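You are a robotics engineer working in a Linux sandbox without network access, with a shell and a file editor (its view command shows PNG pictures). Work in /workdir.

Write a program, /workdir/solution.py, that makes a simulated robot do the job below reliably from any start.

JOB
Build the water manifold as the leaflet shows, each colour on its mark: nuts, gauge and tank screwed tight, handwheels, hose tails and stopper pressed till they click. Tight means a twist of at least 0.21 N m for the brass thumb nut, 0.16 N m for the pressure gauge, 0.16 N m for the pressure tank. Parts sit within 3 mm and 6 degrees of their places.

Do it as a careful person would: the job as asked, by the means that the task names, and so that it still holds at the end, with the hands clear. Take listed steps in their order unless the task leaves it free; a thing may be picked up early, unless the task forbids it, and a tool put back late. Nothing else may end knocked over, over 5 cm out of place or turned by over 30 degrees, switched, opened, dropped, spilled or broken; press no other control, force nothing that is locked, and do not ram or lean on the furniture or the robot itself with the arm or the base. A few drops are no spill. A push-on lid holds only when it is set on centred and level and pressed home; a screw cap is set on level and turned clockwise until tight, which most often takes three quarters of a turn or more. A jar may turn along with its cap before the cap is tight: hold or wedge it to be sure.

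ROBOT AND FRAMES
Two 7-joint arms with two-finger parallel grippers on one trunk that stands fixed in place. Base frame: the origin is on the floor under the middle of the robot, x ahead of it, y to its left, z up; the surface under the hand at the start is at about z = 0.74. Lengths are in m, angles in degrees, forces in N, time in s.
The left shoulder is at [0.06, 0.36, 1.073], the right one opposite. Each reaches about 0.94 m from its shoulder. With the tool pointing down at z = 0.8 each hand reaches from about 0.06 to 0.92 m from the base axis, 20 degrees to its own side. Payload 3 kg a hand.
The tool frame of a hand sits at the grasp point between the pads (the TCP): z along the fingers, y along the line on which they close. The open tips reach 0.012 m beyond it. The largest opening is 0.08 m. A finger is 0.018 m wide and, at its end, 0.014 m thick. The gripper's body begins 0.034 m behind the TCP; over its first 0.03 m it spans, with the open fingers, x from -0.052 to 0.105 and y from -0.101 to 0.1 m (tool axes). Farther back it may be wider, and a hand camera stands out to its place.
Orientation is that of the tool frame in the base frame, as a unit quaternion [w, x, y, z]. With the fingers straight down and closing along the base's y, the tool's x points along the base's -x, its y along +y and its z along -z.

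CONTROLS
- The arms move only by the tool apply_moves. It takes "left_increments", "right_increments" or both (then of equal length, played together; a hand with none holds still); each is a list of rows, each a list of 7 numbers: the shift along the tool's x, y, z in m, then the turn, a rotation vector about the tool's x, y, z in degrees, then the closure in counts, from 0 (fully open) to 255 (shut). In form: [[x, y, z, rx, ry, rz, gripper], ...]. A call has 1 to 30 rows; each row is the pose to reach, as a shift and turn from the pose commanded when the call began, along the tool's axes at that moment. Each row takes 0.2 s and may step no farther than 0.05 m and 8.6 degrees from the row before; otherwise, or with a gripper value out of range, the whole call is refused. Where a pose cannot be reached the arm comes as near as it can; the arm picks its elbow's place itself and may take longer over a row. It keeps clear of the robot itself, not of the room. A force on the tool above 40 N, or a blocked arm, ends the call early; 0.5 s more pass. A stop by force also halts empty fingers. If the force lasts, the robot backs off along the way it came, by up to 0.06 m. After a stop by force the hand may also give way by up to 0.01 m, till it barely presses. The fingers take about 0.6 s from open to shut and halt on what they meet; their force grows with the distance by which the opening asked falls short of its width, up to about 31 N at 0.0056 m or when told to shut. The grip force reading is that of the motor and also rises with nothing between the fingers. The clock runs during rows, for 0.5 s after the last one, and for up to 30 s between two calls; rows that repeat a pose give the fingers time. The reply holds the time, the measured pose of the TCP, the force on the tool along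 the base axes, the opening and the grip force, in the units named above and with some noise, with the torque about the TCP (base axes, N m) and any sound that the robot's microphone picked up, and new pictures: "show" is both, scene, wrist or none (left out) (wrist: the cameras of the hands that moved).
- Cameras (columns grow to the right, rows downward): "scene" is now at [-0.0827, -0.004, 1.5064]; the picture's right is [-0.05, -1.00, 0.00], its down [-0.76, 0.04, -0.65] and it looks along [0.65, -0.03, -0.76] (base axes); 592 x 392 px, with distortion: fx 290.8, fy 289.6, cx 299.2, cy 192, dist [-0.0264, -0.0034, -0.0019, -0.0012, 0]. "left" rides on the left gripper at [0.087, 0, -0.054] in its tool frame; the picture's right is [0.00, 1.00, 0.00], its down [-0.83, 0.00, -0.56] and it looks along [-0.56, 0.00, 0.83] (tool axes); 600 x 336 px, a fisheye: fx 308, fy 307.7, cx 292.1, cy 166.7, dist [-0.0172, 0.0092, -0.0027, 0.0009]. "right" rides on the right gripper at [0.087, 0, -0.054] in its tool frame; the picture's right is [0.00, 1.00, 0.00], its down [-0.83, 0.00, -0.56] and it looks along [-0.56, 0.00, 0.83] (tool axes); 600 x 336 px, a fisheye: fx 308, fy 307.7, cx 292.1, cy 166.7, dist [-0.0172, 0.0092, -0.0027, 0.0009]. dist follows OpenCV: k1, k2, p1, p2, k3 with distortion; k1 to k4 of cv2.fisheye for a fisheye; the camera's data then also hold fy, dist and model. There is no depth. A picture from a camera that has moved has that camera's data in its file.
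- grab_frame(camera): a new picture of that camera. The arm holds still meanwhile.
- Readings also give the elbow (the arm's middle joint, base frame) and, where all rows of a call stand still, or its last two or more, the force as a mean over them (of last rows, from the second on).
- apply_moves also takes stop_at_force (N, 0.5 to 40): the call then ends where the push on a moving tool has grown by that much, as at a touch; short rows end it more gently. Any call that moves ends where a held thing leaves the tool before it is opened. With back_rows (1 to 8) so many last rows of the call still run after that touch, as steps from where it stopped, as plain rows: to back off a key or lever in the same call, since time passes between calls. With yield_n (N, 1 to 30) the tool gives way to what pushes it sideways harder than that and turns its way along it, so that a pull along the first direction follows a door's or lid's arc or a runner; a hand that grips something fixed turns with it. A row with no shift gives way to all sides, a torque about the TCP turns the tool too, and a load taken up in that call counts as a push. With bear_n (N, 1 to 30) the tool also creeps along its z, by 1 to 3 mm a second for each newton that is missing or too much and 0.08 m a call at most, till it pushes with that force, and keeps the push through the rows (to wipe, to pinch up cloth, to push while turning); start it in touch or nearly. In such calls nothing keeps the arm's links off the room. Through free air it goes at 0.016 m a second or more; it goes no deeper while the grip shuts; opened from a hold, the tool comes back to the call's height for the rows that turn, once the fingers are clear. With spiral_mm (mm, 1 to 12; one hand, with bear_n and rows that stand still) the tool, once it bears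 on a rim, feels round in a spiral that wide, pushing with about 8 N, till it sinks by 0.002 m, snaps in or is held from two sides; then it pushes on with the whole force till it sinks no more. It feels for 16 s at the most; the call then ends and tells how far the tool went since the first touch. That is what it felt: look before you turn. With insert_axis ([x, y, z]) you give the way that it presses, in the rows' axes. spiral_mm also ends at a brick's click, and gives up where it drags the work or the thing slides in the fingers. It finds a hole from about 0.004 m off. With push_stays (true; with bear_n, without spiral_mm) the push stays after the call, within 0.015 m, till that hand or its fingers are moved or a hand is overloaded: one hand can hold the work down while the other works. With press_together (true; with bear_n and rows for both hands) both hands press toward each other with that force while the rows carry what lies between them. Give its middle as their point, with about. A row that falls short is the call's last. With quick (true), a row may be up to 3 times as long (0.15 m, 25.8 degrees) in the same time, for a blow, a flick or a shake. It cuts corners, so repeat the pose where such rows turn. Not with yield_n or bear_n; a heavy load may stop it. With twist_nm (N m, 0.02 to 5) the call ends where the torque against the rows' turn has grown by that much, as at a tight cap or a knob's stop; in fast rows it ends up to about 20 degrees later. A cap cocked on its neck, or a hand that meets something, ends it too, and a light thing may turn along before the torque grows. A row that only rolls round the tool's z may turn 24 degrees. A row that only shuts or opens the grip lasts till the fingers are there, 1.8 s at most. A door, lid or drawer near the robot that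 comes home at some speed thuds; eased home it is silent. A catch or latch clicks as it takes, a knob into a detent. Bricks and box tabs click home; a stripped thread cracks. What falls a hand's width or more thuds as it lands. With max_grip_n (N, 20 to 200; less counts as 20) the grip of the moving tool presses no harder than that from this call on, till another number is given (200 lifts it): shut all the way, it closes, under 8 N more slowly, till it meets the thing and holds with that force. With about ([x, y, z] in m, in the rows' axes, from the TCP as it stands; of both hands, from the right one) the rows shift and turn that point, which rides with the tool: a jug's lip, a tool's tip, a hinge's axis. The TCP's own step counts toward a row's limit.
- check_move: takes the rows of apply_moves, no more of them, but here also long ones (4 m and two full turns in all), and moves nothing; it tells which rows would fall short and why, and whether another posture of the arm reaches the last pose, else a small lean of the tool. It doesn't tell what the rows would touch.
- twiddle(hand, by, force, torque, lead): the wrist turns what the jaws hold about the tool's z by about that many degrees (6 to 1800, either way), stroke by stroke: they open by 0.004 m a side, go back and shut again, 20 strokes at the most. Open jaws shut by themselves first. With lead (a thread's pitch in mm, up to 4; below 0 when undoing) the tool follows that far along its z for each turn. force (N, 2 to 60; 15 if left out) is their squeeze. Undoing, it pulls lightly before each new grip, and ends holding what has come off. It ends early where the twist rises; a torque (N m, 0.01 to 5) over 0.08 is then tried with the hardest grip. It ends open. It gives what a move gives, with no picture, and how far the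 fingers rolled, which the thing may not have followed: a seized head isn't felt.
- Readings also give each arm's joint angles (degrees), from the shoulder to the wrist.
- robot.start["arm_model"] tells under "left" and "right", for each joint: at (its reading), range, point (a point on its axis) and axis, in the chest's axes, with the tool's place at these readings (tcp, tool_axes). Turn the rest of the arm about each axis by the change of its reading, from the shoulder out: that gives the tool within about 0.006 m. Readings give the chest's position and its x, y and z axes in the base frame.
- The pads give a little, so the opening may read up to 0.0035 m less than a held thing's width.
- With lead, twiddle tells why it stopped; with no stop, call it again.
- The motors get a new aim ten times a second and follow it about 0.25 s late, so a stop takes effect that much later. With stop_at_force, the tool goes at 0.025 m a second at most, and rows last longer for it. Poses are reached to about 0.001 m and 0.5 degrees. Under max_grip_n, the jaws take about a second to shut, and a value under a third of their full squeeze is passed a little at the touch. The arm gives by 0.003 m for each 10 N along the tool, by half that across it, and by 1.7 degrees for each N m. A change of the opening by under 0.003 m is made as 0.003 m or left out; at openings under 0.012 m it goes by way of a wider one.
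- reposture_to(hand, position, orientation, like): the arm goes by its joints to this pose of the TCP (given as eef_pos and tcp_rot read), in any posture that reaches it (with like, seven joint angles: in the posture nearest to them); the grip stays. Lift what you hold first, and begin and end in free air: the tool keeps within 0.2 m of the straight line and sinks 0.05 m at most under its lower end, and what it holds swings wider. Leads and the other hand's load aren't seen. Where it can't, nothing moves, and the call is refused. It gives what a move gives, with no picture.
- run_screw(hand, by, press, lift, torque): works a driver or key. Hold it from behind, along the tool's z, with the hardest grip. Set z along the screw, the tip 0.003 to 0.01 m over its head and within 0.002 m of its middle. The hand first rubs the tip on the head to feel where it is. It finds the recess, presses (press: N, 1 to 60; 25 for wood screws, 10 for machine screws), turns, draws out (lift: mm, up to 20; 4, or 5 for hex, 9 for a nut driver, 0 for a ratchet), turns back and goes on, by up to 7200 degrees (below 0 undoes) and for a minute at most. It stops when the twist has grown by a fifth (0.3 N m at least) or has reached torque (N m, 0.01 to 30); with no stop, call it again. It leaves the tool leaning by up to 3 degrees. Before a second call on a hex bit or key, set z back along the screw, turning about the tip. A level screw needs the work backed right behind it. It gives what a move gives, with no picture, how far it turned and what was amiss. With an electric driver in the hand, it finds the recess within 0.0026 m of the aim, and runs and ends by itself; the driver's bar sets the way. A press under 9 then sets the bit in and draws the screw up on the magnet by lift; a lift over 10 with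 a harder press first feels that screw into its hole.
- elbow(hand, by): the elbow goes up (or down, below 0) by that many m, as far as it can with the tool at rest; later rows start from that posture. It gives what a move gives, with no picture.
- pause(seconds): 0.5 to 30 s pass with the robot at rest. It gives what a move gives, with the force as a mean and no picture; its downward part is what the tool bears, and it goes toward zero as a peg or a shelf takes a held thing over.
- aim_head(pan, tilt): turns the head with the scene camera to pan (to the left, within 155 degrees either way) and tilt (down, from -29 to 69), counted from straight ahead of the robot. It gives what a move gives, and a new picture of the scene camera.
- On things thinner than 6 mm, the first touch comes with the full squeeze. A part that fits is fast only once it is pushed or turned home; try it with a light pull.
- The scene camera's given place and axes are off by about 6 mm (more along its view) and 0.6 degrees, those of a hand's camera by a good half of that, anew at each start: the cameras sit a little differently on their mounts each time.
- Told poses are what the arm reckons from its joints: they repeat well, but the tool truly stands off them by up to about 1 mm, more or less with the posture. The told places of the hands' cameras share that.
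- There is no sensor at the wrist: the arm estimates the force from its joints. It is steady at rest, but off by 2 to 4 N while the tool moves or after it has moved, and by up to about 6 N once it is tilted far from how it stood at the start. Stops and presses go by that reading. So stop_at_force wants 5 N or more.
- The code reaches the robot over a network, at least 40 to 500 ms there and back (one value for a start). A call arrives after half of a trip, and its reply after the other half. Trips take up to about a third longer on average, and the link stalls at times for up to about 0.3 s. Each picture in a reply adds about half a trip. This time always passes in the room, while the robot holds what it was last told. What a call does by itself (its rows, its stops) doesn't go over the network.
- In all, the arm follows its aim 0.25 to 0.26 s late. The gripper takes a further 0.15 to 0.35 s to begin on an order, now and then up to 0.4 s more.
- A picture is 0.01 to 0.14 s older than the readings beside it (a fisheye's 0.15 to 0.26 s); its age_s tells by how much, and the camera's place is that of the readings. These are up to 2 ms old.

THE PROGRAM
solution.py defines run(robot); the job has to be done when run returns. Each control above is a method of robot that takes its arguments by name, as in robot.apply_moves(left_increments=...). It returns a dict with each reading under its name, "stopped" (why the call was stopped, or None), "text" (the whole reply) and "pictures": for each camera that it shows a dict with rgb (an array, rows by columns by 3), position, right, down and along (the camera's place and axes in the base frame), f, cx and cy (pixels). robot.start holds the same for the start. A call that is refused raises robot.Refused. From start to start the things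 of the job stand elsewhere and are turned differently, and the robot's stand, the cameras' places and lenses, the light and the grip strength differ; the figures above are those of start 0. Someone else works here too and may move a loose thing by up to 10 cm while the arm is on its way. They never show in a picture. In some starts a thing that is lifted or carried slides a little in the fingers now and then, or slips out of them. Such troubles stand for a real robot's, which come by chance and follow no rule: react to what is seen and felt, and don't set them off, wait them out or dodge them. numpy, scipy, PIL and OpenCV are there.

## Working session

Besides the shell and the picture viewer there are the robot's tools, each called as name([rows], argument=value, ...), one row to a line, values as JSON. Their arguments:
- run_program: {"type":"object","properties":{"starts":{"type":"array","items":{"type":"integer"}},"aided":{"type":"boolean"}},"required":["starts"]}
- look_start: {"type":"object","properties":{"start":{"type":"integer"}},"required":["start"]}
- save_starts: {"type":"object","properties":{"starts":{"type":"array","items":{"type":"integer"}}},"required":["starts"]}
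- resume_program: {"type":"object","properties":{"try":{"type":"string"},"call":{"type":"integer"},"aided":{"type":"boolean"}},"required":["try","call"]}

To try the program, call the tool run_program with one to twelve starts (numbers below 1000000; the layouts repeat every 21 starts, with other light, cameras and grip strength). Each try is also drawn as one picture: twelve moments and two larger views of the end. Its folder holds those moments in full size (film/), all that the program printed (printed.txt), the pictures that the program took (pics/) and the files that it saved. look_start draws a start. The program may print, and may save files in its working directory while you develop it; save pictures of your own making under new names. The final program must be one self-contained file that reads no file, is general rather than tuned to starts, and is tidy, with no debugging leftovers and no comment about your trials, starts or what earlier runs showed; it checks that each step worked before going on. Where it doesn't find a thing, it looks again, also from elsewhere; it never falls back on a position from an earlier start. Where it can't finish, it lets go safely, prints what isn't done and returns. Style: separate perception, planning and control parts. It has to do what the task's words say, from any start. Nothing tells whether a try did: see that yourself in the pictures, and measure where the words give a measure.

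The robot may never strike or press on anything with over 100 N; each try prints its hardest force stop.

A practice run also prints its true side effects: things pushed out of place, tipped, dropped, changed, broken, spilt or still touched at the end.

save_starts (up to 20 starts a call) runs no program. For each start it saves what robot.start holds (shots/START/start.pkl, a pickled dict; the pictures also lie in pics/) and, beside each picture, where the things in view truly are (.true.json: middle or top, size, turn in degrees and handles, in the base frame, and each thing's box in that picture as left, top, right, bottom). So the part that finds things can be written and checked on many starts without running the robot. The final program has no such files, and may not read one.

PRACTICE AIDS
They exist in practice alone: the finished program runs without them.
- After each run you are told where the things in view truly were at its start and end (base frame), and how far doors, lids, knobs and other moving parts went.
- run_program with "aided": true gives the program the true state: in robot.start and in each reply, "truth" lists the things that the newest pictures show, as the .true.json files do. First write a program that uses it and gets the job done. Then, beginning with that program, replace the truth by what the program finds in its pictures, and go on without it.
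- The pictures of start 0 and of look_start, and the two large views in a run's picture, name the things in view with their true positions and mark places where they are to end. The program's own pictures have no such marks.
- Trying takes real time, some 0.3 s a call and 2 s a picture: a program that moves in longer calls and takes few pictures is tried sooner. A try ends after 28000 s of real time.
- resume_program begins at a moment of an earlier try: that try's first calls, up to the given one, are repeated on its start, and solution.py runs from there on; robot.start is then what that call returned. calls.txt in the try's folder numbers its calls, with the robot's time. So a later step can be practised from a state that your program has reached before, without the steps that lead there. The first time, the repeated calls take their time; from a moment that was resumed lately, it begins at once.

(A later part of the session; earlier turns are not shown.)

```bash
cd /workdir; head -c 29000 dev/src/50_planning.py
```

```text
# ======================================================================================
# Planning: grips, hand-overs, resting places and routes (costs are in seconds)
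# ======================================================================================

LEAST_ROOM, AMPLE_ROOM, TRAVEL_ROOM = 2 * MM, 7 * MM, 15 * MM
FENCE = 0.59               # how far the hands may go to either side of the board's middle
ARM_FENCE = 0.48           # and how far the elbows and wrists may
MIDDLE_LANE = 0.33         # within this distance a hand can turn as it likes
HOVER = 70 * MM
ROW_SHIFT, ROW_TURN, ROW_ROLL = 45 * MM, 8.0, 23.0
FIRST_STROKE = 170         # degrees by which a tippy part is screwed in before the hand lets go
HAND_OVER_COST, SET_DOWN_COST = 20, 60

# By how many mm a grip is raised, by how many more the fingertips may be stopped by what lies beneath, and the cost.
GRIP_DEPTHS = ((0, 0, 0), (2, 0, 0.4), (4, 0, 1.6), (6, 0, 3.6), (7.5, 0, 5.6), (9, 0, 8), (9, 2.5, 70))
GRIP_SLACKS = ((16, 0), (9, 3), (5, 8))   # by how many mm the fingers open wider than the part, and the cost


@dataclass
class Load:
    """A held part: its pose in the tool frame, and its width between the fingers."""
    kind: Kind
    pose: Pose
    width: float

    @property
    def box(self):
        points = self.pose.apply(self.kind.skin)
        return np.column_stack([points.min(0), points.max(0)])[None]


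@dataclass
class Aim:
    """A pose for a hand and the opening of its fingers there."""
    hand: "Hand"
    tool: Pose
    opening: float
    cost: float = 0.0
    load: Load = None          # what the hand will hold once it shuts there
    body: Body = None          # the loose part that this is

    def dearer(self, cost, **changes):
        return replace(self, cost=self.cost + cost, **changes)


def cheapest(aims):
    return min(filter(None, aims), key=lambda aim: aim.cost, default=None)


def swept_hand(opening):
    """The room that the hand needs to come and go along its own axis."""
    boxes = hand_boxes(opening)
    boxes[:, 2, 0] = boxes[:, 2, 0].min() - HOVER
    return boxes


def gripping_hand(width, opening):
    """The boxes of an open hand, and those of its fingers when they are shut on this width."""
    return np.vstack([hand_boxes(width)[:FINGER_BOXES], hand_boxes(opening)])


@cache
def hand_skin(width, opening):
    return np.vstack([cuboid(GREY, *box / MM, spacing=5 if i < 2 * FINGER_BOXES else 12).skin
                      for i, box in enumerate(gripping_hand(width, opening))])


def box_distance(points, boxes):
    """The least distance between the points and the boxes; zero if a point lies inside."""
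    squares = np.zeros((len(boxes), len(points)))
    for values, (low, high) in zip(points.T, boxes.transpose(1, 2, 0)[..., None]):
        squares += (values - np.minimum(np.maximum(values, low), high)) ** 2
    return np.sqrt(squares.min(initial=1))


class Obstacles:
    """Everything on the bench, as points."""

    def __init__(self, scene, *without):
        self.scene = scene
        self.points = np.vstack([body.skin for body in scene.bodies(*without) + [Body(BOARD_RIM, scene.board)]])

    def room(self, tool, boxes, fence=FENCE):
        """How far boxes in the tool frame stay off everything. The floor is known best, so its gap counts more."""
        corners = tool.apply(box_corners(boxes).reshape(-1, 3))
        fenced = corners[(corners[:, 2] < 1.05) | (np.abs(corners[:, 1]) > 0.55)]
        bounds = min((corners[:, 2] - self.scene.floor(corners)).min(), fence - np.abs(self.scene.board.local(fenced)[:, 0]).max(initial=0))
        if bounds < 0:
            return bounds
        near = ((self.points > corners.min(0) - TRAVEL_ROOM) & (self.points < corners.max(0) + TRAVEL_ROOM)).all(1)
        return min(3 * bounds, box_distance(tool.local(self.points[near]), boxes), TRAVEL_ROOM)


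def lies_on(upper, lower):
    if norm(upper.centre - lower.centre) > upper.kind.radius + lower.kind.radius:
        return False
    above, below = np.nonzero(cdist(upper.skin[:, :2], lower.skin[:, :2]) < 2 * MM)
    return len(above) > 20 and (upper.skin[above, 2] - lower.skin[below, 2]).mean() > 4 * MM


def plate_grips(pose):
    for roll, shift in itertools.product((0, -7, 7, -12, 12), (0, -52, 52)):
        yield pose.apply([shift * MM, 0, 6 * MM]), turn(pose.x, roll) @ -pose.z, turn(pose.x, roll) @ pose.y, 32


def side_grips(body):
    pose = body.pose
    beneath = swing(UP, pose.z) @ AHEAD if body.tilt % 180 < 1 else unit(pose.z[2] * pose.z - UP)
    for azimuth in range(0, 360, 15):
        closing = np.cross(pose.z, turn(pose.z, azimuth) @ beneath)
        for height, width, slants in body.kind.grips:
            for slant in {*slants, np.clip(round(body.tilt), min(slants), max(slants))}:
                yield pose.p + height * MM * pose.z, turn(closing, -slant) @ -pose.z, closing, width


def end_grips(body):
    if body.kind.flat_ends and 50 < body.tilt < 130:
        axis = body.pose.z
        closing = unit(axis * [1, 1, 0]) if abs(axis[2]) < 0.25 else axis
        for roll, aside in itertools.product(range(-45, 46, 15), (0, -4, 4)):
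            pointing = turn(closing, roll) @ unit(closing[2] * closing - UP)
            place = body.centre + aside * MM * np.cross(closing, pointing)
            yield place, pointing, closing, body.kind.length / MM + 15 * norm(closing - axis)


def grip_poses(body):
    """Poses of a hand that could take the body from above, with the width between its fingers."""
    grips = plate_grips(body.pose) if body.kind is PLATE else [*side_grips(body), *end_grips(body)]
    return [(Pose(place, axes_from(pointing, sign * closing)), width * MM)
            for place, pointing, closing, width in grips if -pointing[2] > np.cos(np.radians(50)) for sign in (1, -1)]


def ways_to_rest(load):
    """The load resting at the origin on a level top, in each way that keeps the hand clear of that top."""
    axis, corners = tool_axes() @ load.pose.z, box_corners(hand_boxes(load.width + 10 * MM)).reshape(-1, 3)
    bodies = [resting(load.kind, swing(axis, turn(UP, heading(axis)) @ turn(LEFT, tilt) @ UP) @ tool_axes() @ load.pose.R, (0, 0), 0)
              for tilt in load.kind.rests if abs(angle_between(axis, UP) - tilt) < 48]
    return [body for body in bodies if body.pose.apply(load.pose.local(corners))[:, 2].min() > 0]


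def pinches_cleanly(load):
    """Whether only the pads meet the part when the hand shuts on it."""
    points = load.pose.apply(load.kind.skin)
    return box_distance(points, swept_hand(load.width + 2 * MM)) > 0


def pushes(body):
    """Points on the axis of a loose part and level directions in which it could be pushed there."""
    directions = [turn(UP, heading(body.pose.z) + angle) @ AHEAD for angle in (0, 90, 180, 270)]
    ends = body.pose.apply([[0, 0, 0.13 * body.kind.length], [0, 0, 0.87 * body.kind.length]]) if 50 < body.tilt < 130 else ()
    return [*((body.centre, direction) for direction in directions), *itertools.product(ends, directions[1::2])]


def pushed(body, point, shift):
    """Where the part ends up as a point on its axis is pushed along; its other end trails behind."""
    arm = 2 * (point - body.centre)
    swivel = heading(arm + shift) - heading(arm) if norm(arm) > MM else 0
    return Body(body.kind, body.pose.turned(turn(UP, swivel), point).shifted(shift))


def fingertip_poses(body, point, direction):
    """Poses of a shut hand whose tips stand just behind the part, ready for a push."""
    local = flat_pose(point, heading(direction)).local(body.skin)
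    tips = point + (local[np.abs(local[:, 1]) < 15 * MM, 0].min() - 20 * MM) * direction
    tips[2] = max(min(point[2], body.centre[2]) - 5 * MM, body.skin[:, 2].min() + 4 * MM)
    leaning = [turn(turn(UP, azimuth) @ direction, 15) @ -UP for azimuth in range(0, 360, 45)]
    return [Pose(tips, tool_axes(heading(direction) + spin, pointing)).backed(FINGER_REACH)
            for spin in range(0, 360, 90) for pointing in [-UP, *leaning]]


def slant_of(tool):
    return angle_between(tool.z, -UP)


def opening_for(width, slack):
    return min(width + slack, WIDEST_OPENING)


def leg(start, goal, spin_change):
    """Rows from one pose to another, with the spare spin as a quick roll half-way."""
    spin, tilt = spin_of(start.R), 1.3 * angle_between(start.z, goal.z)
    count = 2 * int(np.ceil(max(norm(goal.p - start.p) / ROW_SHIFT, tilt / (0.8 * ROW_TURN), 1) / 2))
    limit = count * 0.8 * (ROW_TURN - tilt / count)
    roll = spin_change - np.clip(spin_change, -limit, limit)
    rolls = int(np.ceil(abs(roll) / ROW_ROLL))
    stations = [(t, 0) for t in range(1, count // 2 + 1)] + [(count // 2, i / rolls) for i in range(1, rolls + 1)] \
        + [(t, 1) for t in range(count // 2 + 1, count + 1)]
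    return [Pose(start.p + (goal.p - start.p) * t / count,
                 tool_axes(spin + (spin_change - roll) * t / count + roll * rolled, start.z + (goal.z - start.z) * t / count))
            for t, rolled in stations]


def line(start, goal, step=ROW_SHIFT):
    """Rows straight from one pose to a near one."""
    rotation = Rotation.from_matrix(goal.R @ start.R.T).as_rotvec()
    count = int(np.ceil(max(norm(goal.p - start.p) / step, np.degrees(norm(rotation)) / ROW_TURN, 1)))
    return [start.turned(spun(t * rotation)).shifted(t * (goal.p - start.p)) for t in np.arange(1, count + 1) / count]


def outer_boxes(hand):
    return np.vstack([hand_boxes(hand.gap), *([hand.load.box] if hand.load else [])])


def route(hand, goal, obstacles=None):
    """Rows that take a hand to the goal, if need be by way of the middle of the bench; None if there is no way."""
    if hand.tool.is_near(goal, 20 * MM, 20):
        return line(hand.tool, goal)
    spin_change = hand.chain.spin_change(hand.joints, hand.tool, goal)
    if not obstacles:
        return leg(hand.tool, goal, spin_change)
    return next(filter(None, (lowest_route(hand, goal, spin_change, obstacles, lane) for lane in (np.inf, MIDDLE_LANE))), None)


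def lowest_route(hand, goal, spin_change, obstacles, lane):
    """Rows that cross over to the goal within this distance of the board's middle, as low as is safe."""
    start, boxes, board = hand.tool, outer_boxes(hand), obstacles.scene.board
    best, best_room = None, LEAST_ROOM
    for level in min(start.p[2], goal.p[2]) + np.arange(0, 0.25, 0.02):
        first, last = (pose.shifted(UP * max(level - pose.p[2], 0)) for pose in (start, goal))
        entry, way_out = (pose.shifted((np.clip(x, -lane, lane) - x) * board.x) for pose in (first, last) for x in board.local([pose.p])[:, 0])
        rise, inward, outward, descent = (line(a, b) if norm(a.p - b.p) else []
                                          for a, b in ((start, first), (first, entry), (way_out, last), (last, goal)))
        across = leg(entry, way_out, spin_change)
        room = min(*(obstacles.room(pose, boxes) for pose in halved([entry] + across)),
                   *(obstacles.room(pose, boxes, np.inf) for pose in halved([first] + inward) + halved([way_out] + outward)))
        if room > best_room:
            best, best_room = rise + inward + across + outward + descent, room
        if room >= TRAVEL_ROOM:
            break
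    return best


def halved(poses):
    """The poses, and those half-way between them."""
    return poses + [Pose((a.p + b.p) / 2, axes_from(a.z + b.z, a.y + b.y)) for a, b in zip(poses, poses[1:])]


def sticks_out(hand, joints, scene):
    """For rows of joint angles, whether the elbow or the wrist is too far out to the side."""
    lateral = hand.outward * (hand.chain.forward(joints)[3][..., 1] - scene.board.p[1])
    return lateral[:, 3:6].max(1) > np.maximum(ARM_FENCE, lateral[:, 0] + 0.05)


def keeps_posture(hand, poses, scene):
    """Whether the arm follows the poses within its range, with its elbow kept in, and does not end up twisted."""
    path = hand.chain.track(hand.joints, poses)
    spare = np.minimum(path - hand.chain.range[:, 0], hand.chain.range[:, 1] - path).min()
    return spare > np.radians(2) and abs(path[-1, 2]) < np.radians(45) and not (scene and sticks_out(hand, path, scene).any())


def aloft(hand, pose):
    """The pose, raised so far that the arm may go by its joints there."""
    return pose.shifted(UP * max(0.96 + (hand.load.kind.radius if hand.load else 0) - pose.p[2], 0))


def swings_clear(hand, joints, obstacles):
    """Whether the hand meets nothing while all joints turn evenly to these angles."""
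    places, axes, _, _ = hand.chain.forward(np.linspace(hand.joints, joints, 16))
    return all(obstacles.room(Pose(p, R), outer_boxes(hand)) >= LEAST_ROOM for p, R in zip(places, axes))


def viewpoint(hand, target, spin, distance, lean):
    """The pose from which the hand's camera looks at the target; leaning makes it look more steeply."""
    axes = tool_axes(spin, turn(UP, spin) @ turn(LEFT, lean) @ -UP)
    return Pose(target - axes @ hand.camera.apply([0, 0, distance]), axes)


def over_slot(tool, kind):
    """The pose from which a hand looks at its load and the slot, before it goes down to this pose."""
    return tool.shifted((kind.touch - kind.entered + 22 * MM) * UP)


def beside(slot, block):
    """The shift from a slot at an end of the block to the bare top next to it."""
    return 15 * MM * np.sign(slot.x) * block.x


def marks_in_sight(hand, tool, block):
    """How many of the marks that the plate leaves bare the hand's camera would see."""
    marks = block.apply([[x * MM, TAIL_ROW * MM, 0] for x in (-END_X, *PORT_XS, END_X)])
    right, down, along = (tool @ hand.camera).local(marks).T
    return ((np.abs(right) < 1.2 * along) & (-0.55 * along < down) & (down < 0.25 * along)).sum()


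def parking_pose(hand):
    return Pose([0.54, 0.4 * hand.outward, 1.22], tool_axes(-20 * hand.outward))


def overview_pose(hand, attempt):
    return Pose([0.4 + 0.05 * (attempt % 2), (0.15 - 0.1 * (attempt % 3)) * hand.outward, 1.06], tool_axes())


def survey_poses(hand, block, attempt):
    """Poses that show the block from several sides, and then the hand's half of the bench."""
    side, aside = hand.outward, (0, 0.04, -0.04)[attempt % 3]
    stations = [(-0.01, 0, BLOCK_TOP, 0, 0.28, 0), (0, 0.02, BLOCK_TOP, -80, 0.26, 0), (0, 0.06, BLOCK_TOP, 80, 0.28, 10),
                (0, 0.04, BLOCK_TOP, 0, 0.22, 25), (-0.13, 0.05, BOARD_TOP, 0, 0.28, 25), (-0.10, 0.32, BOARD_TOP, 0, 0.28, 25),
                (0.04, 0.32, BOARD_TOP, 0, 0.28, 10), (0.17, 0.32, BOARD_TOP, 0, 0.3, 0), (0.18, 0.08, BOARD_TOP, 0, 0.3, 0)]
    return [viewpoint(hand, np.array([block.p[0] + x, block.p[1] + side * (y + aside), z]), side * spin, distance, lean)
            for x, y, z, spin, distance, lean in stations]


class Planner:
    """Chooses the next pose from the state of the scene and the hands."""

    def __init__(self, scene, hands):
        self.scene, self.hands = scene, hands
        self.refused, self.onward_costs = [], {}

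    def start_afresh(self):
        self.refused, self.onward_costs = [], {}

    def refuse(self, aim):
        """Keeps later plans away from a pose that did not work."""
        self.refused.append(aim)
        self.onward_costs = {}

    def other(self, hand):
        return self.hands[1 - self.hands.index(hand)]

    def slot_for(self, kind):
        return next(slot for slot in SLOTS if slot.kind is kind and slot not in self.scene.filled)

    def within_reach(self, aims):
        """The aims that their hands can take, each with the cost of getting there."""
        found = []
        for hand in self.hands:
            own = [aim for aim in aims if aim.hand is hand
                   and not any(bad.hand is hand and bad.tool.is_near(aim.tool, 25 * MM, 10) for bad in self.refused)]
            if own:
                now, joints_now = hand.tool, hand.joints
                joints_there, solved_there = hand.chain.solve([aim.tool for aim in own])
                solved_there &= ~sticks_out(hand, joints_there, self.scene)
                for aim, there, joints, short in zip(own, solved_there, *hand.chain.solve([aim.tool.backed(HOVER) for aim in own])):
                    wrist = aim.tool.backed(0.2).p
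                    crossing = max(-hand.outward * wrist[1], -hand.outward * aim.tool.p[1] - 0.08)
                    cramping = 0.32 - norm((wrist - hand.chain.shoulder)[:2])
                    if there and short and wrist[0] > 0.2 and cramping < 0.04 and crossing < 0.28:
                        travel = 3 * norm(aim.tool.p - now.p) + 0.6 * abs(joints[6] - joints_now[6])
                        found.append(aim.dearer(travel + slant_of(aim.tool) / 5 + 30 * max(crossing, 0) + 200 * max(cramping, 0)))
        return sorted(found, key=lambda aim: aim.cost)

    @staticmethod
    def with_room(aim, obstacles, short=0.0):
        """The aim with a cost for its lack of room, or None if it has too little; the hand may stop a little short."""
        room = obstacles.room(aim.tool.shifted(short * UP), swept_hand(aim.opening))
        return aim.dearer(1.5 * max(AMPLE_ROOM - room, 0) / MM) if room >= LEAST_ROOM else None

    def best(self, aims, complete):
        """The cheapest of the aims once `complete` has added what else each costs, or has ruled it out."""
        best = None
        for aim in self.within_reach(aims):
            if best and aim.cost >= best.cost:
                break
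            best = cheapest([best, complete(aim)])
        return best

    def fetch(self, kind):
        """The grip on a part of this kind, or else on a part that is in the way of one; None if there is neither."""
        wanted = [body for body in self.scene.loose if body.kind is kind]
        if aim := cheapest(self.grip(body) for body in wanted):
            return aim
        for body in wanted:
            distances = {other: cdist(body.skin[::9], other.skin[::9]).min() for other in self.scene.loose if other is not body}
            near = sorted((other for other in distances if distances[other] < 0.12), key=distances.get)
            for away in [[other] for other in near] + [near]:
                if self.grip(body, away) and (aim := cheapest(self.grip(other, wanted=False) for other in away)):
                    return aim
        return None

    def grip(self, body, away=(), wanted=True):
        """The best grip on a loose part, as if the parts `away` were gone; a wanted one should lead on to its slot."""
        if any(lies_on(other, body) for other in self.scene.loose if other is not body and other not in away):
            return None
        obstacles, slot = Obstacles(self.scene, body, *away), self.slot_for(body.kind)
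        carrying = 10 * norm(slot.pose(self.scene.block, 0).p - body.centre)

        def complete(aim):
            choices = []
            for (back, short, cost), (slack, extra) in itertools.product(GRIP_DEPTHS, GRIP_SLACKS):
                if not choices or choices[-1].cost > aim.cost + cost + extra:
                    tool, width = aim.tool.shifted(back * MM * unit(UP - aim.tool.y[2] * aim.tool.y)), aim.opening
                    load = Load(body.kind, tool.inverse() @ body.pose, width)
                    choice = aim.dearer(cost + extra, tool=tool, load=load, opening=opening_for(width, slack * MM))
                    choice = self.with_room(choice, obstacles, short * MM)
                    shut = tool.shifted(short * MM * UP), hand_boxes(width)[:FINGER_BOXES]
                    if choice and pinches_cleanly(load) and obstacles.room(*shut) > MM:
                        choices.append(cheapest(choices + [choice]))
            return choices[-1].dearer(self.onward_cost(aim.hand, choices[-1].load) if wanted else 0) if choices else None

        return self.best([Aim(hand, tool, width, carrying + 800 * max(norm((tool.p - body.centre)[:2]) - 0.03, 0), body=body)
                          for tool, width in grip_poses(body) for hand in self.hands], complete)

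    def nudge(self, body):
        """The aims between which shut fingertips push a cramped part to where it can be gripped, or None."""
        everything, others = Obstacles(self.scene), Obstacles(self.scene, body)
        standing = others.points[(others.points[:, 2] > BOARD_TOP + MM) & (norm(others.points - body.centre) < 0.3)]
        choices = []
        for distance, (point, direction) in itertools.product((0.05, 0.08, 0.12, 0.18), pushes(body)):
            shifts = np.linspace(0, distance, 6)[:, None] * direction
            way = [pushed(body, point, shift) for shift in shifts]
            gaps = [cdist(step.skin[::4], standing).min(initial=1) for step in way]
            if min(gaps) < min(gaps[0] - MM, 5 * MM) or not self.scene.in_zone(way[-1].centre):
                continue

            def end_of(aim):
                return replace(aim, tool=aim.tool.shifted(shifts[-1] + 8 * MM * direction), body=way[-1])

            def complete(aim):
                clear = all(self.with_room(replace(aim, tool=aim.tool.shifted(shift)), others) for shift in shifts)
                return self.with_room(aim, everything) if clear and self.within_reach([end_of(aim)]) else None

            aim = self.best([Aim(hand, tool, 0, body=body) for tool in fingertip_poses(body, point, direction) for hand in self.hands], complete)
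            if aim and (grip := self.grip(way[-1], [body], wanted=False)):
                choices.append((grip.cost + aim.cost / 2 + 100 * distance, aim, end_of(aim)))
        return min(choices, key=lambda choice: choice[0])[1:] if choices else None

    def onward_cost(self, hand, load):
        """What it takes to get a part from this grip into its slot."""
        key = (hand, load.kind, *np.round(np.r_[load.pose.p / (4 * MM), 8 * load.pose.z]).astype(int))
        if key not in self.onward_costs:
            if seating := self.seating(hand, load):
                self.onward_costs[key] = slant_of(seating.tool) / 3
            elif meeting := self.hand_over(hand, load):
                self.onward_costs[key] = HAND_OVER_COST + meeting[1].cost
            else:
                self.onward_costs[key] = SET_DOWN_COST if ways_to_rest(load) else 3 * SET_DOWN_COST
        return self.onward_costs[key]

    def seating(self, hand, load):
        """The pose in which the hand has put its load into the slot, or None."""
        kind = load.kind
        if angle_between(load.pose.z, -UP) > (8 if kind.is_tippy else 32):
            return None
        slot, obstacles = self.slot_for(kind), Obstacles(self.scene)
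        seat = slot.pose(self.scene.block, kind.entered)
        aims = [Aim(hand, seat.turned(turn(UP, yaw)) @ load.pose.inverse(), opening_for(load.width, slack * MM), cost)
                for yaw in range(0, 360, 180 if kind is PLATE else 15) for slack, cost in ((14, 0), (7, 2))]

        def complete(aim):
            if kind.is_tippy:
                joints, solved = hand.chain.solve([aim.tool, aim.tool.shifted(1.5 * beside(slot, self.scene.block))])
                if not solved.all() or hand.chain.roll_range(joints[0])[1] < FIRST_STROKE:
                    return None
            sight = marks_in_sight(hand, over_slot(aim.tool, kind), self.scene.block)
            return self.with_room(aim.dearer(4 / 2 ** sight), obstacles, 2 * MM)

        return self.best(aims, complete)

    def taking_poses(self, load):
        """Poses in the holder's tool frame in which the other hand can take the load by its head, with their cost."""
        height, width, _ = load.kind.grips[0]
        axis = load.pose.z
        across = np.cross(axis, UP) if 20 < angle_between(axis, UP) < 160 else LEFT
        holder = np.vstack([hand_boxes(load.width)[:FINGER_BOXES], swept_hand(opening_for(load.width, 10 * MM))])
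        opening = opening_for(width * MM, 14 * MM)
        for azimuth in (0, 180, 90, 270):
            for back in np.arange(0, min(load.kind.length + 4 * MM - height * MM, 7 * MM), 3 * MM):
                tool = Pose(load.pose.p + (height * MM + back) * axis, axes_from(-axis, turn(axis, azimuth) @ across))
                room = box_distance(tool.apply(hand_skin(width * MM, opening)), holder)
                if room >= 1.5 * LEAST_ROOM:
                    yield tool, opening, Load(load.kind, tool.inverse() @ load.pose, width * MM), (back + 2 * max(AMPLE_ROOM - room, 0)) / MM
                if room >= AMPLE_ROOM:
                    break

    def hand_over(self, giver, load):
        """The aims of both hands at which the other takes the load so that it can seat it, or None."""
        if load.kind is PLATE or angle_between(load.pose.z, -UP) < 60:
            return None
        taker, obstacles, pairs = self.other(giver), Obstacles(self.scene), []
        for relative, opening, taken, cost in self.taking_poses(load):
            if not self.seating(taker, taken):
                continue
            onward = UP - relative.z
            below = np.cross(onward, UP + relative.z if norm(UP + relative.z) > 0.3 else AHEAD)
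            for x, z, twist in itertools.product((0, 0.08), (0.95, 1.0, 1.05), (0, -30, 30, 90, -90, 180)):
                toward = -giver.outward * LEFT
                axes = axes_from(toward, turn(toward, twist) @ np.cross(toward, -UP)) @ axes_from(onward, below).T
                tool = Pose([np.clip(self.scene.board.p[0] - 0.07, 0.42, 0.5) + x, 0, z], axes)
                extra = cost + 40 * (x + z - 0.95) + abs(twist) / 15
                pairs.append((Aim(giver, tool, opening_for(load.width, 10 * MM), extra), Aim(taker, tool @ relative, opening, extra, taken)))
        in_reach = {aim.tool for aim in self.within_reach([aim for pair in pairs for aim in pair])}
        for give, take in sorted(pairs, key=lambda pair: pair[0].cost):
            poses = ((give.tool, np.vstack([swept_hand(give.opening), load.box])), (take.tool, swept_hand(take.opening)))
            if {give.tool, take.tool} <= in_reach and all(obstacles.room(*pose) >= TRAVEL_ROOM for pose in poses):
                return give, take
        return None

    def resting_place(self, hand, load):
        """The pose in which the hand has set its load down on a free spot from which it can go on, or None."""
        scene, kind, obstacles = self.scene, load.kind, Obstacles(self.scene)
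        others = np.array([body.centre for body in scene.loose] + [scene.block.p])
        grid = scene.board.apply([[x * MM, y * MM, 0] for x in range(-390, 391, 30) for y in range(-130, 131, 26)])
        ways = [flat_pose((0, 0, 0), spin) @ body.pose for body in ways_to_rest(load) for spin in range(0, 360, 45)]
        aims, grip = [], load.pose.inverse()
        for spot in grid[(cdist(grid[:, :2], obstacles.points[obstacles.points[:, 2] > BOARD_TOP + MM, :2][::5]).min(1) > 0.03)]:
            crowding = 60 * (np.maximum(0.13 - norm(others - spot), 0).sum() + max(abs(spot[1]) - 0.18, 0))
            for way in ways:
                body = Body(kind, way.shifted(spot))
                aims.append(Aim(hand, body.pose @ grip, opening_for(load.width, 10 * MM), crowding + 30 * (body.tilt > 170), body=body))
        trials = itertools.count()

        def complete(aim):
            around = box_distance(aim.body.pose.local(obstacles.points), np.column_stack([kind.skin.min(0), kind.skin.max(0)])[None])
            if around < AMPLE_ROOM or not self.with_room(aim, obstacles, MM):
                return None
            aim = aim.dearer(max(TRAVEL_ROOM - around, 0) / MM)
            return aim if next(trials) > 150 or self.leads_on(aim.body, obstacles) else aim.dearer(SET_DOWN_COST)

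        return self.best(aims, complete)

    def leads_on(self, body, obstacles):
        """Whether a nearly upright hand can take the part in a grip that leads on to its slot."""
        aims = [Aim(hand, tool, opening_for(width, 16 * MM), load=Load(body.kind, tool.inverse() @ body.pose, width))
                for tool, width in grip_poses(body) if slant_of(tool) < 12 for hand in self.hands]
        return any(self.with_room(aim, obstacles, 8 * MM) and self.onward_cost(aim.hand, aim.load) < SET_DOWN_COST
                   for aim in self.within_reach(aims))

    def over(self, slot, height, opening):
        """An upright hand over the slot, with its TCP at this height over the block, or None."""
        spot, obstacles = slot.pose(self.scene.block, height).p, Obstacles(self.scene, slot)
        aims = [Aim(hand, Pose(spot, tool_axes(spin)), opening, 20 * norm(hand.tool.p - spot)) for hand in self.hands for spin in range(0, 360, 10)]
        return self.best(aims, lambda aim: self.with_room(aim, obstacles))

    def lookouts(self, spot):
        """Aims of an empty hand that show a spot from its left and from its right."""
        obstacles, aims, spot = Obstacles(self.scene), [], np.r_[spot[:2], BOARD_TOP]
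        for offset in (0.07, -0.07):
            choices = [Aim(hand, viewpoint(hand, spot + offset * LEFT, spin, distance, lean), hand.gap, (25 - lean) / 2 + abs(spin) / 20)
                       for hand in self.hands if not hand.load a
```

```bash
cd /workdir; tail -c +29001 dev/src/50_planning.py
```

```text
nd (not aims or hand is aims[0].hand)
                       for spin, distance, lean in itertools.product((0, -45, 45), (0.24, 0.29), (20, 10, 0))]
            aim = self.best(choices, lambda aim: aim if obstacles.room(aim.tool, hand_boxes(aim.opening)) >= TRAVEL_ROOM else None)
            aims += [aim] if aim else []
        return aims
```

```bash
cd /workdir; sed -n 1,330p dev/src/60_control.py
```

```text
# ======================================================================================
# Control: the hands
# ======================================================================================

class Setback(Exception):
    """An action failed in a way that can be made good. `spot` is where things may have moved."""

    def __init__(self, hand, reason, spot=None):
        super().__init__(reason)
        self.hand, self.spot = hand, spot


class Dropped(Setback):
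    """The held part has left the hand."""


class OutOfReach(Setback):
    """The arm has no way to a pose, and has stayed in free air."""


class Unfinished(Exception):
    """The job cannot be taken any further."""


class Link:
    """The robot, its newest readings and the number of clicks that it has heard."""

    def __init__(self, robot):
        self.robot, self.reading, self.clicks = robot, robot.start, 0

    def call(self, control, **arguments):
        self.reading = getattr(self.robot, control)(**arguments)
        sounds = [line for line in self.reading["text"].splitlines() if line.startswith("heard")]
        self.clicks += any("snap" in sound or "click" in sound for sound in sounds)
        log_call(control, arguments, self.reading)  #DBG
        return self.reading["stopped"] or ""


class Hand:
    """One arm with its gripper and camera. Its poses are true ones: the calibration is allowed for."""

    MOST_ROWS = 30

    def __init__(self, side, link):
        start = link.reading
        self.side, self.link, self.load, self.unreached = side, link, None, None
        self.outward = 1 if side == "left" else -1
        self.chain = Chain(start["arm_model"][side], Pose(start["chest position"], np.transpose(start["chest axes"])))
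        self.calibration = Calibration(self.chain)
        self.opening = self.gap
        self.camera = self.told_tool.inverse() @ self.view().told

    def read(self, name):
        return self.link.reading[f"{self.side}_{name}"]

    @property
    def joints(self):
        return np.radians(self.read("joint angles"))

    @property
    def gap(self):
        return self.read("finger_gap")

    @property
    def told_tool(self):
        return Pose(self.read("eef_pos"), Rotation.from_quat(np.roll(self.read("tcp_rot"), -1)).as_matrix())

    @property
    def tool(self):
        return self.calibration.deflection(self.joints) @ self.told_tool @ self.calibration.fingers

    @property
    def held(self):
        return Body(self.load.kind, self.tool @ self.load.pose)

    def view(self):
        return View(self.link.reading["pictures"][self.side], self.side, self.joints, self.told_tool, self.gap).calibrate(self.calibration)

    def rows(self, origin, poses):
        rows, previous = [], np.zeros(3)
        for pose in poses:
            rotation = np.degrees(Rotation.from_matrix(origin.R.T @ pose.R).as_rotvec())
            previous = min(rotation, rotation - 360 * unit(rotation), key=lambda vector: norm(vector - previous))
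            rows.append([*origin.local(pose.p).tolist(), *previous.tolist(), int(round(255 * (1 - self.opening / WIDEST_OPENING)))])
        return {f"{self.side}_increments": rows}

    def can_follow(self, poses):
        rows = self.rows(self.tool, poses[::-(len(poses) // self.MOST_ROWS + 1)][::-1])
        reply = self.link.robot.check_move(**rows)
        log_check(rows, reply)  #DBG
        return not any("fall short" in key for key in reply)

    def command(self, control, **arguments):
        """Uses a control of the robot; returns why it stopped early, if it did."""
        stopped, self.unreached = self.link.call(control, **arguments), None
        if self.load and ("left the tool" in stopped or self.gap < 4 * MM):
            lost, self.load = self.held, None
            raise Dropped(self, f"the {lost.kind.name} slipped out of the hand", lost.centre)
        return stopped

    def follow(self, poses, show="none", **options):
        """Plays the poses as rows; returns why the robot stopped early, if it did."""
        origin, stopped = self.unreached or self.tool, ""
        while poses and not stopped:
            batch, poses = poses[:self.MOST_ROWS], poses[self.MOST_ROWS:]
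            stopped = self.command("apply_moves", **self.rows(origin, batch), show="none" if poses else show, **options)
            origin = batch[-1]
        return stopped

    def go(self, poses, **options):
        if self.follow(poses, **options) or not self.tool.is_near(poses[-1], 8 * MM, 3):
            raise Setback(self, "the arm did not get to its pose", self.tool.p)

    def swing_to(self, pose, joints):
        """Goes to the pose by the arm's joints, in the posture nearest to these angles."""
        orientation = np.roll(Rotation.from_matrix(pose.R).as_quat(), 1).tolist()
        try:
            self.command("reposture_to", hand=self.side, position=pose.p.tolist(), orientation=orientation, like=np.degrees(joints).tolist())
        except self.link.robot.Refused as refusal:
            say("REFUSED", refusal)  #DBG
            return False
        return True

    def look(self, poses=()):
        """Goes along the poses and takes a picture at rest."""
        poses = list(poses) or [self.tool]
        self.go(poses + poses[-1:] * 2, show="wrist")
        return self.view()

    def settle(self, goal):
        for tolerance in (MM, 0.7 * MM):
            if not self.tool.is_near(goal, tolerance, 0.7):
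                self.go(line(self.tool, goal) + [goal])

    def feel(self, goal, force, step):
        """Moves towards the goal until something pushes back with this force; tells whether it did."""
        stopped = self.follow(line(self.unreached or self.tool, goal, step), stop_at_force=force)
        if not stopped and norm(self.tool.p - goal.p) > 1.5 * MM:
            self.unreached = goal   # rows count from the pose that the arm was last told
        return bool(stopped)

    def feel_for_hole(self):
        self.follow([self.tool] * 2, bear_n=12, spiral_mm=4, insert_axis=(-UP @ self.tool.R).tolist())
        self.relax()

    def relax(self):
        """Ends whatever push the arm keeps up: a stop by force makes it hold the pose that it has."""
        self.feel(self.tool.shifted(2 * MM * UP), 0.5, 0.5 * MM)

    def set_opening(self, opening, **options):
        self.opening = opening
        self.follow([self.tool] * 2, **options)

    def take(self, aim):
        """Shuts on a part at the aim, which the pads centre between them."""
        self.set_opening(0, max_grip_n=200)
        if not -5 * MM < self.gap - aim.load.width < 3 * MM:
            self.set_opening(aim.opening)
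            raise Setback(self, f"the fingers missed the {aim.load.kind.name}", aim.tool.p)
        self.load = replace(aim.load, pose=aim.load.pose.shifted(self.tool.local(aim.tool.p) * [1, 0, 1]))

    def let_go(self, opening, distance):
        self.load, self.opening = None, opening
        self.go([self.tool] * 2 + line(self.tool, self.tool.backed(distance), 20 * MM))

    def roll(self, degrees, opening, **options):
        """Sets the fingers, then rolls the tool about its z; returns how far it rolled."""
        start, before, self.opening = self.tool, self.joints, opening
        angles = np.linspace(0, degrees, int(np.ceil(abs(degrees) / ROW_ROLL)) + 1)
        stopped = self.follow([start] + [start.turned(turn(start.z, angle)) for angle in angles], **options)
        return self.chain.roll_range(before)[1] - self.chain.roll_range(self.joints)[1] if stopped else degrees

    def tighten(self, torque, pitch):
        """Turns what lies between the fingers clockwise; tells whether its twist rose to the torque."""
        stopped = self.command("twiddle", hand=self.side, by=180, force=25, torque=torque, lead=pitch / MM)
        self.opening = self.gap
        return "rose to the torque" in stopped


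# ======================================================================================
# Control: the job
# ======================================================================================

SEAT_TOLERANCE = 2.8 * MM
TWIST_GUARD = 0.35         # N m at which a long stroke ends early


class Assembler:
    """Takes each part through the actions that its state calls for, and makes setbacks good."""

    MOST_ACTIONS, MOST_SURVEYS = 24, 4

    def __init__(self, robot):
        self.link = Link(robot)
        self.hands = [Hand(side, self.link) for side in SIDES]
        self.scene = self.planner = self.aim = None
        self.done, self.turned, self.unconfirmed, self.clicks_before, self.surveys = [], {}, [], 0, 0

    def build(self):
        self.survey()
        for slot in SLOTS:
            checkpoint(self, slot)  #DBG
            self.install(slot)

    def install(self, slot):
        self.planner.start_afresh()
        for _ in range(self.MOST_ACTIONS):
            try:
                if slot not in self.scene.filled or any(hand.load for hand in self.hands):
                    self.advance(slot)
                elif self.finish(slot):
                    self.done.append(slot)
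                    return
            except Setback as setback:
                self.recover(setback)
        raise Unfinished(f"the {slot} did not go home")

    def advance(self, slot):
        hand = next((hand for hand in self.hands if hand.load), None)
        if hand is None:
            return self.fetch(slot.kind)
        wanted = hand.load.kind is slot.kind and slot not in self.scene.filled
        if wanted and (aim := self.planner.seating(hand, hand.load)):
            self.seat(aim, slot)
        elif wanted and (aims := self.planner.hand_over(hand, hand.load)):
            self.hand_over(*aims)
        else:
            self.set_down(hand)

    def recover(self, setback):
        count_setback(setback)  #DBG
        hand = setback.hand
        if self.aim and not isinstance(setback, Dropped):
            self.planner.refuse(self.aim)
        self.aim = None
        if isinstance(setback, OutOfReach):
            return
        try:
            hand.follow(line(hand.tool, hand.tool.shifted(0.05 * UP) if hand.load else hand.tool.backed(0.05), 15 * MM))
            if setback.spot is not None:
                self.search(setback.spot)
        except Setback as second:
            say("SETBACK in recovery", second)  #DBG
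            if isinstance(second, Dropped):
                self.recover(second)

    # ---- Moving about

    def travel(self, hand, goal, alone=True, then=()):
        """The rows to a goal, checked with the robot; the other hand first makes room unless both are needed."""
        if alone:
            self.park(self.hands[1 - self.hands.index(hand)])
        obstacles = self.scene and Obstacles(self.scene)
        poses = route(hand, goal, obstacles)
        if poses and not keeps_posture(hand, [*poses, *then], self.scene):
            self.reposture(hand, goal, obstacles)
            poses = route(hand, goal, obstacles)
        if poses is None or not hand.can_follow([*poses, *then]):
            raise OutOfReach(hand, "the arm cannot get there")
        return poses

    @staticmethod
    def reposture(hand, goal, obstacles):
        """Brings the arm into its elbow-up posture: over the goal if it can, else where it is."""
        rise = line(hand.tool, aloft(hand, hand.tool))
        if not hand.tool.is_near(rise[-1], 5 * MM, 5):
            if not hand.can_follow(rise):
                return
            hand.go(rise)
        poses = [aloft(hand, goal), hand.tool]
        for pose, joints, solved in zip(poses, *hand.chain.solve(poses)):
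            if solved and (not obstacles or swings_clear(hand, joints, obstacles)) and hand.swing_to(pose, joints):
                return

    def park(self, hand):
        goal = parking_pose(hand)
        if not hand.tool.is_near(goal, 0.02, 10):
            hand.go(self.travel(hand, goal, alone=False))

    def hover(self, aim, goal):
        """Takes the hand to a pose short of its aim and returns its view from there."""
        self.aim = aim
        say("aim", describe(aim))  #DBG
        view = aim.hand.look(self.travel(aim.hand, goal, then=[aim.tool]))
        keep(self, view, aim)  #DBG
        return view

    # ---- Looking

    def views_from(self, hand, poses):
        views = []
        for pose in poses:
            try:
                views.append(hand.look(self.travel(hand, pose)))
            except Setback as setback:
                say("SETBACK in looking", setback)  #DBG
                if isinstance(setback, Dropped):
                    raise
        return views

    def survey(self):
        """Looks over the whole bench and finds everything anew; the first time it also calibrates the cameras."""
        while self.surveys < self.MOST_SURVEYS:
            overviews = [view for hand in self.hands for view in self.views_from(hand, [overview_pose(hand, self.surveys)])]
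            attempt, self.surveys = self.surveys, self.surveys + 1
            block = find_block(overviews)
            if block is None:
                continue
            views = [view for hand in self.hands[::-1] for view in self.views_from(hand, survey_poses(hand, block, attempt))]
            if self.take_in(views, block):
                return self.look_again([body for body in self.scene.loose if body.doubtful])
        raise Unfinished("the bench does not show what is needed")

    def take_in(self, views, block):
        close = [view for view in views if norm(view.pose.p - block.p) < 0.36]
        calibrations = {hand.side: hand.calibration for hand in self.hands}
        if {view.side for view in close} != set(SIDES):
            return False
        if self.scene:
            fit = fit_marks(self.scene, block, close, FLAT)
        else:
            fit = calibrate(calibrations, close, block)
            for side, calibration in calibrations.items():
                calibration.learn_fingers([view.calibrate(calibration) for view in views if view.side == side])
        say("survey agreement", round(fit.agreement, 2), fit.body.pose.p, heading(fit.body.pose.x))  #DBG
        views = [view.calibrate(calibrations[view.side]) for view in views]
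        block = fit.body.pose
        board = fit.agreement > 0.5 and find_board(views, block)
```

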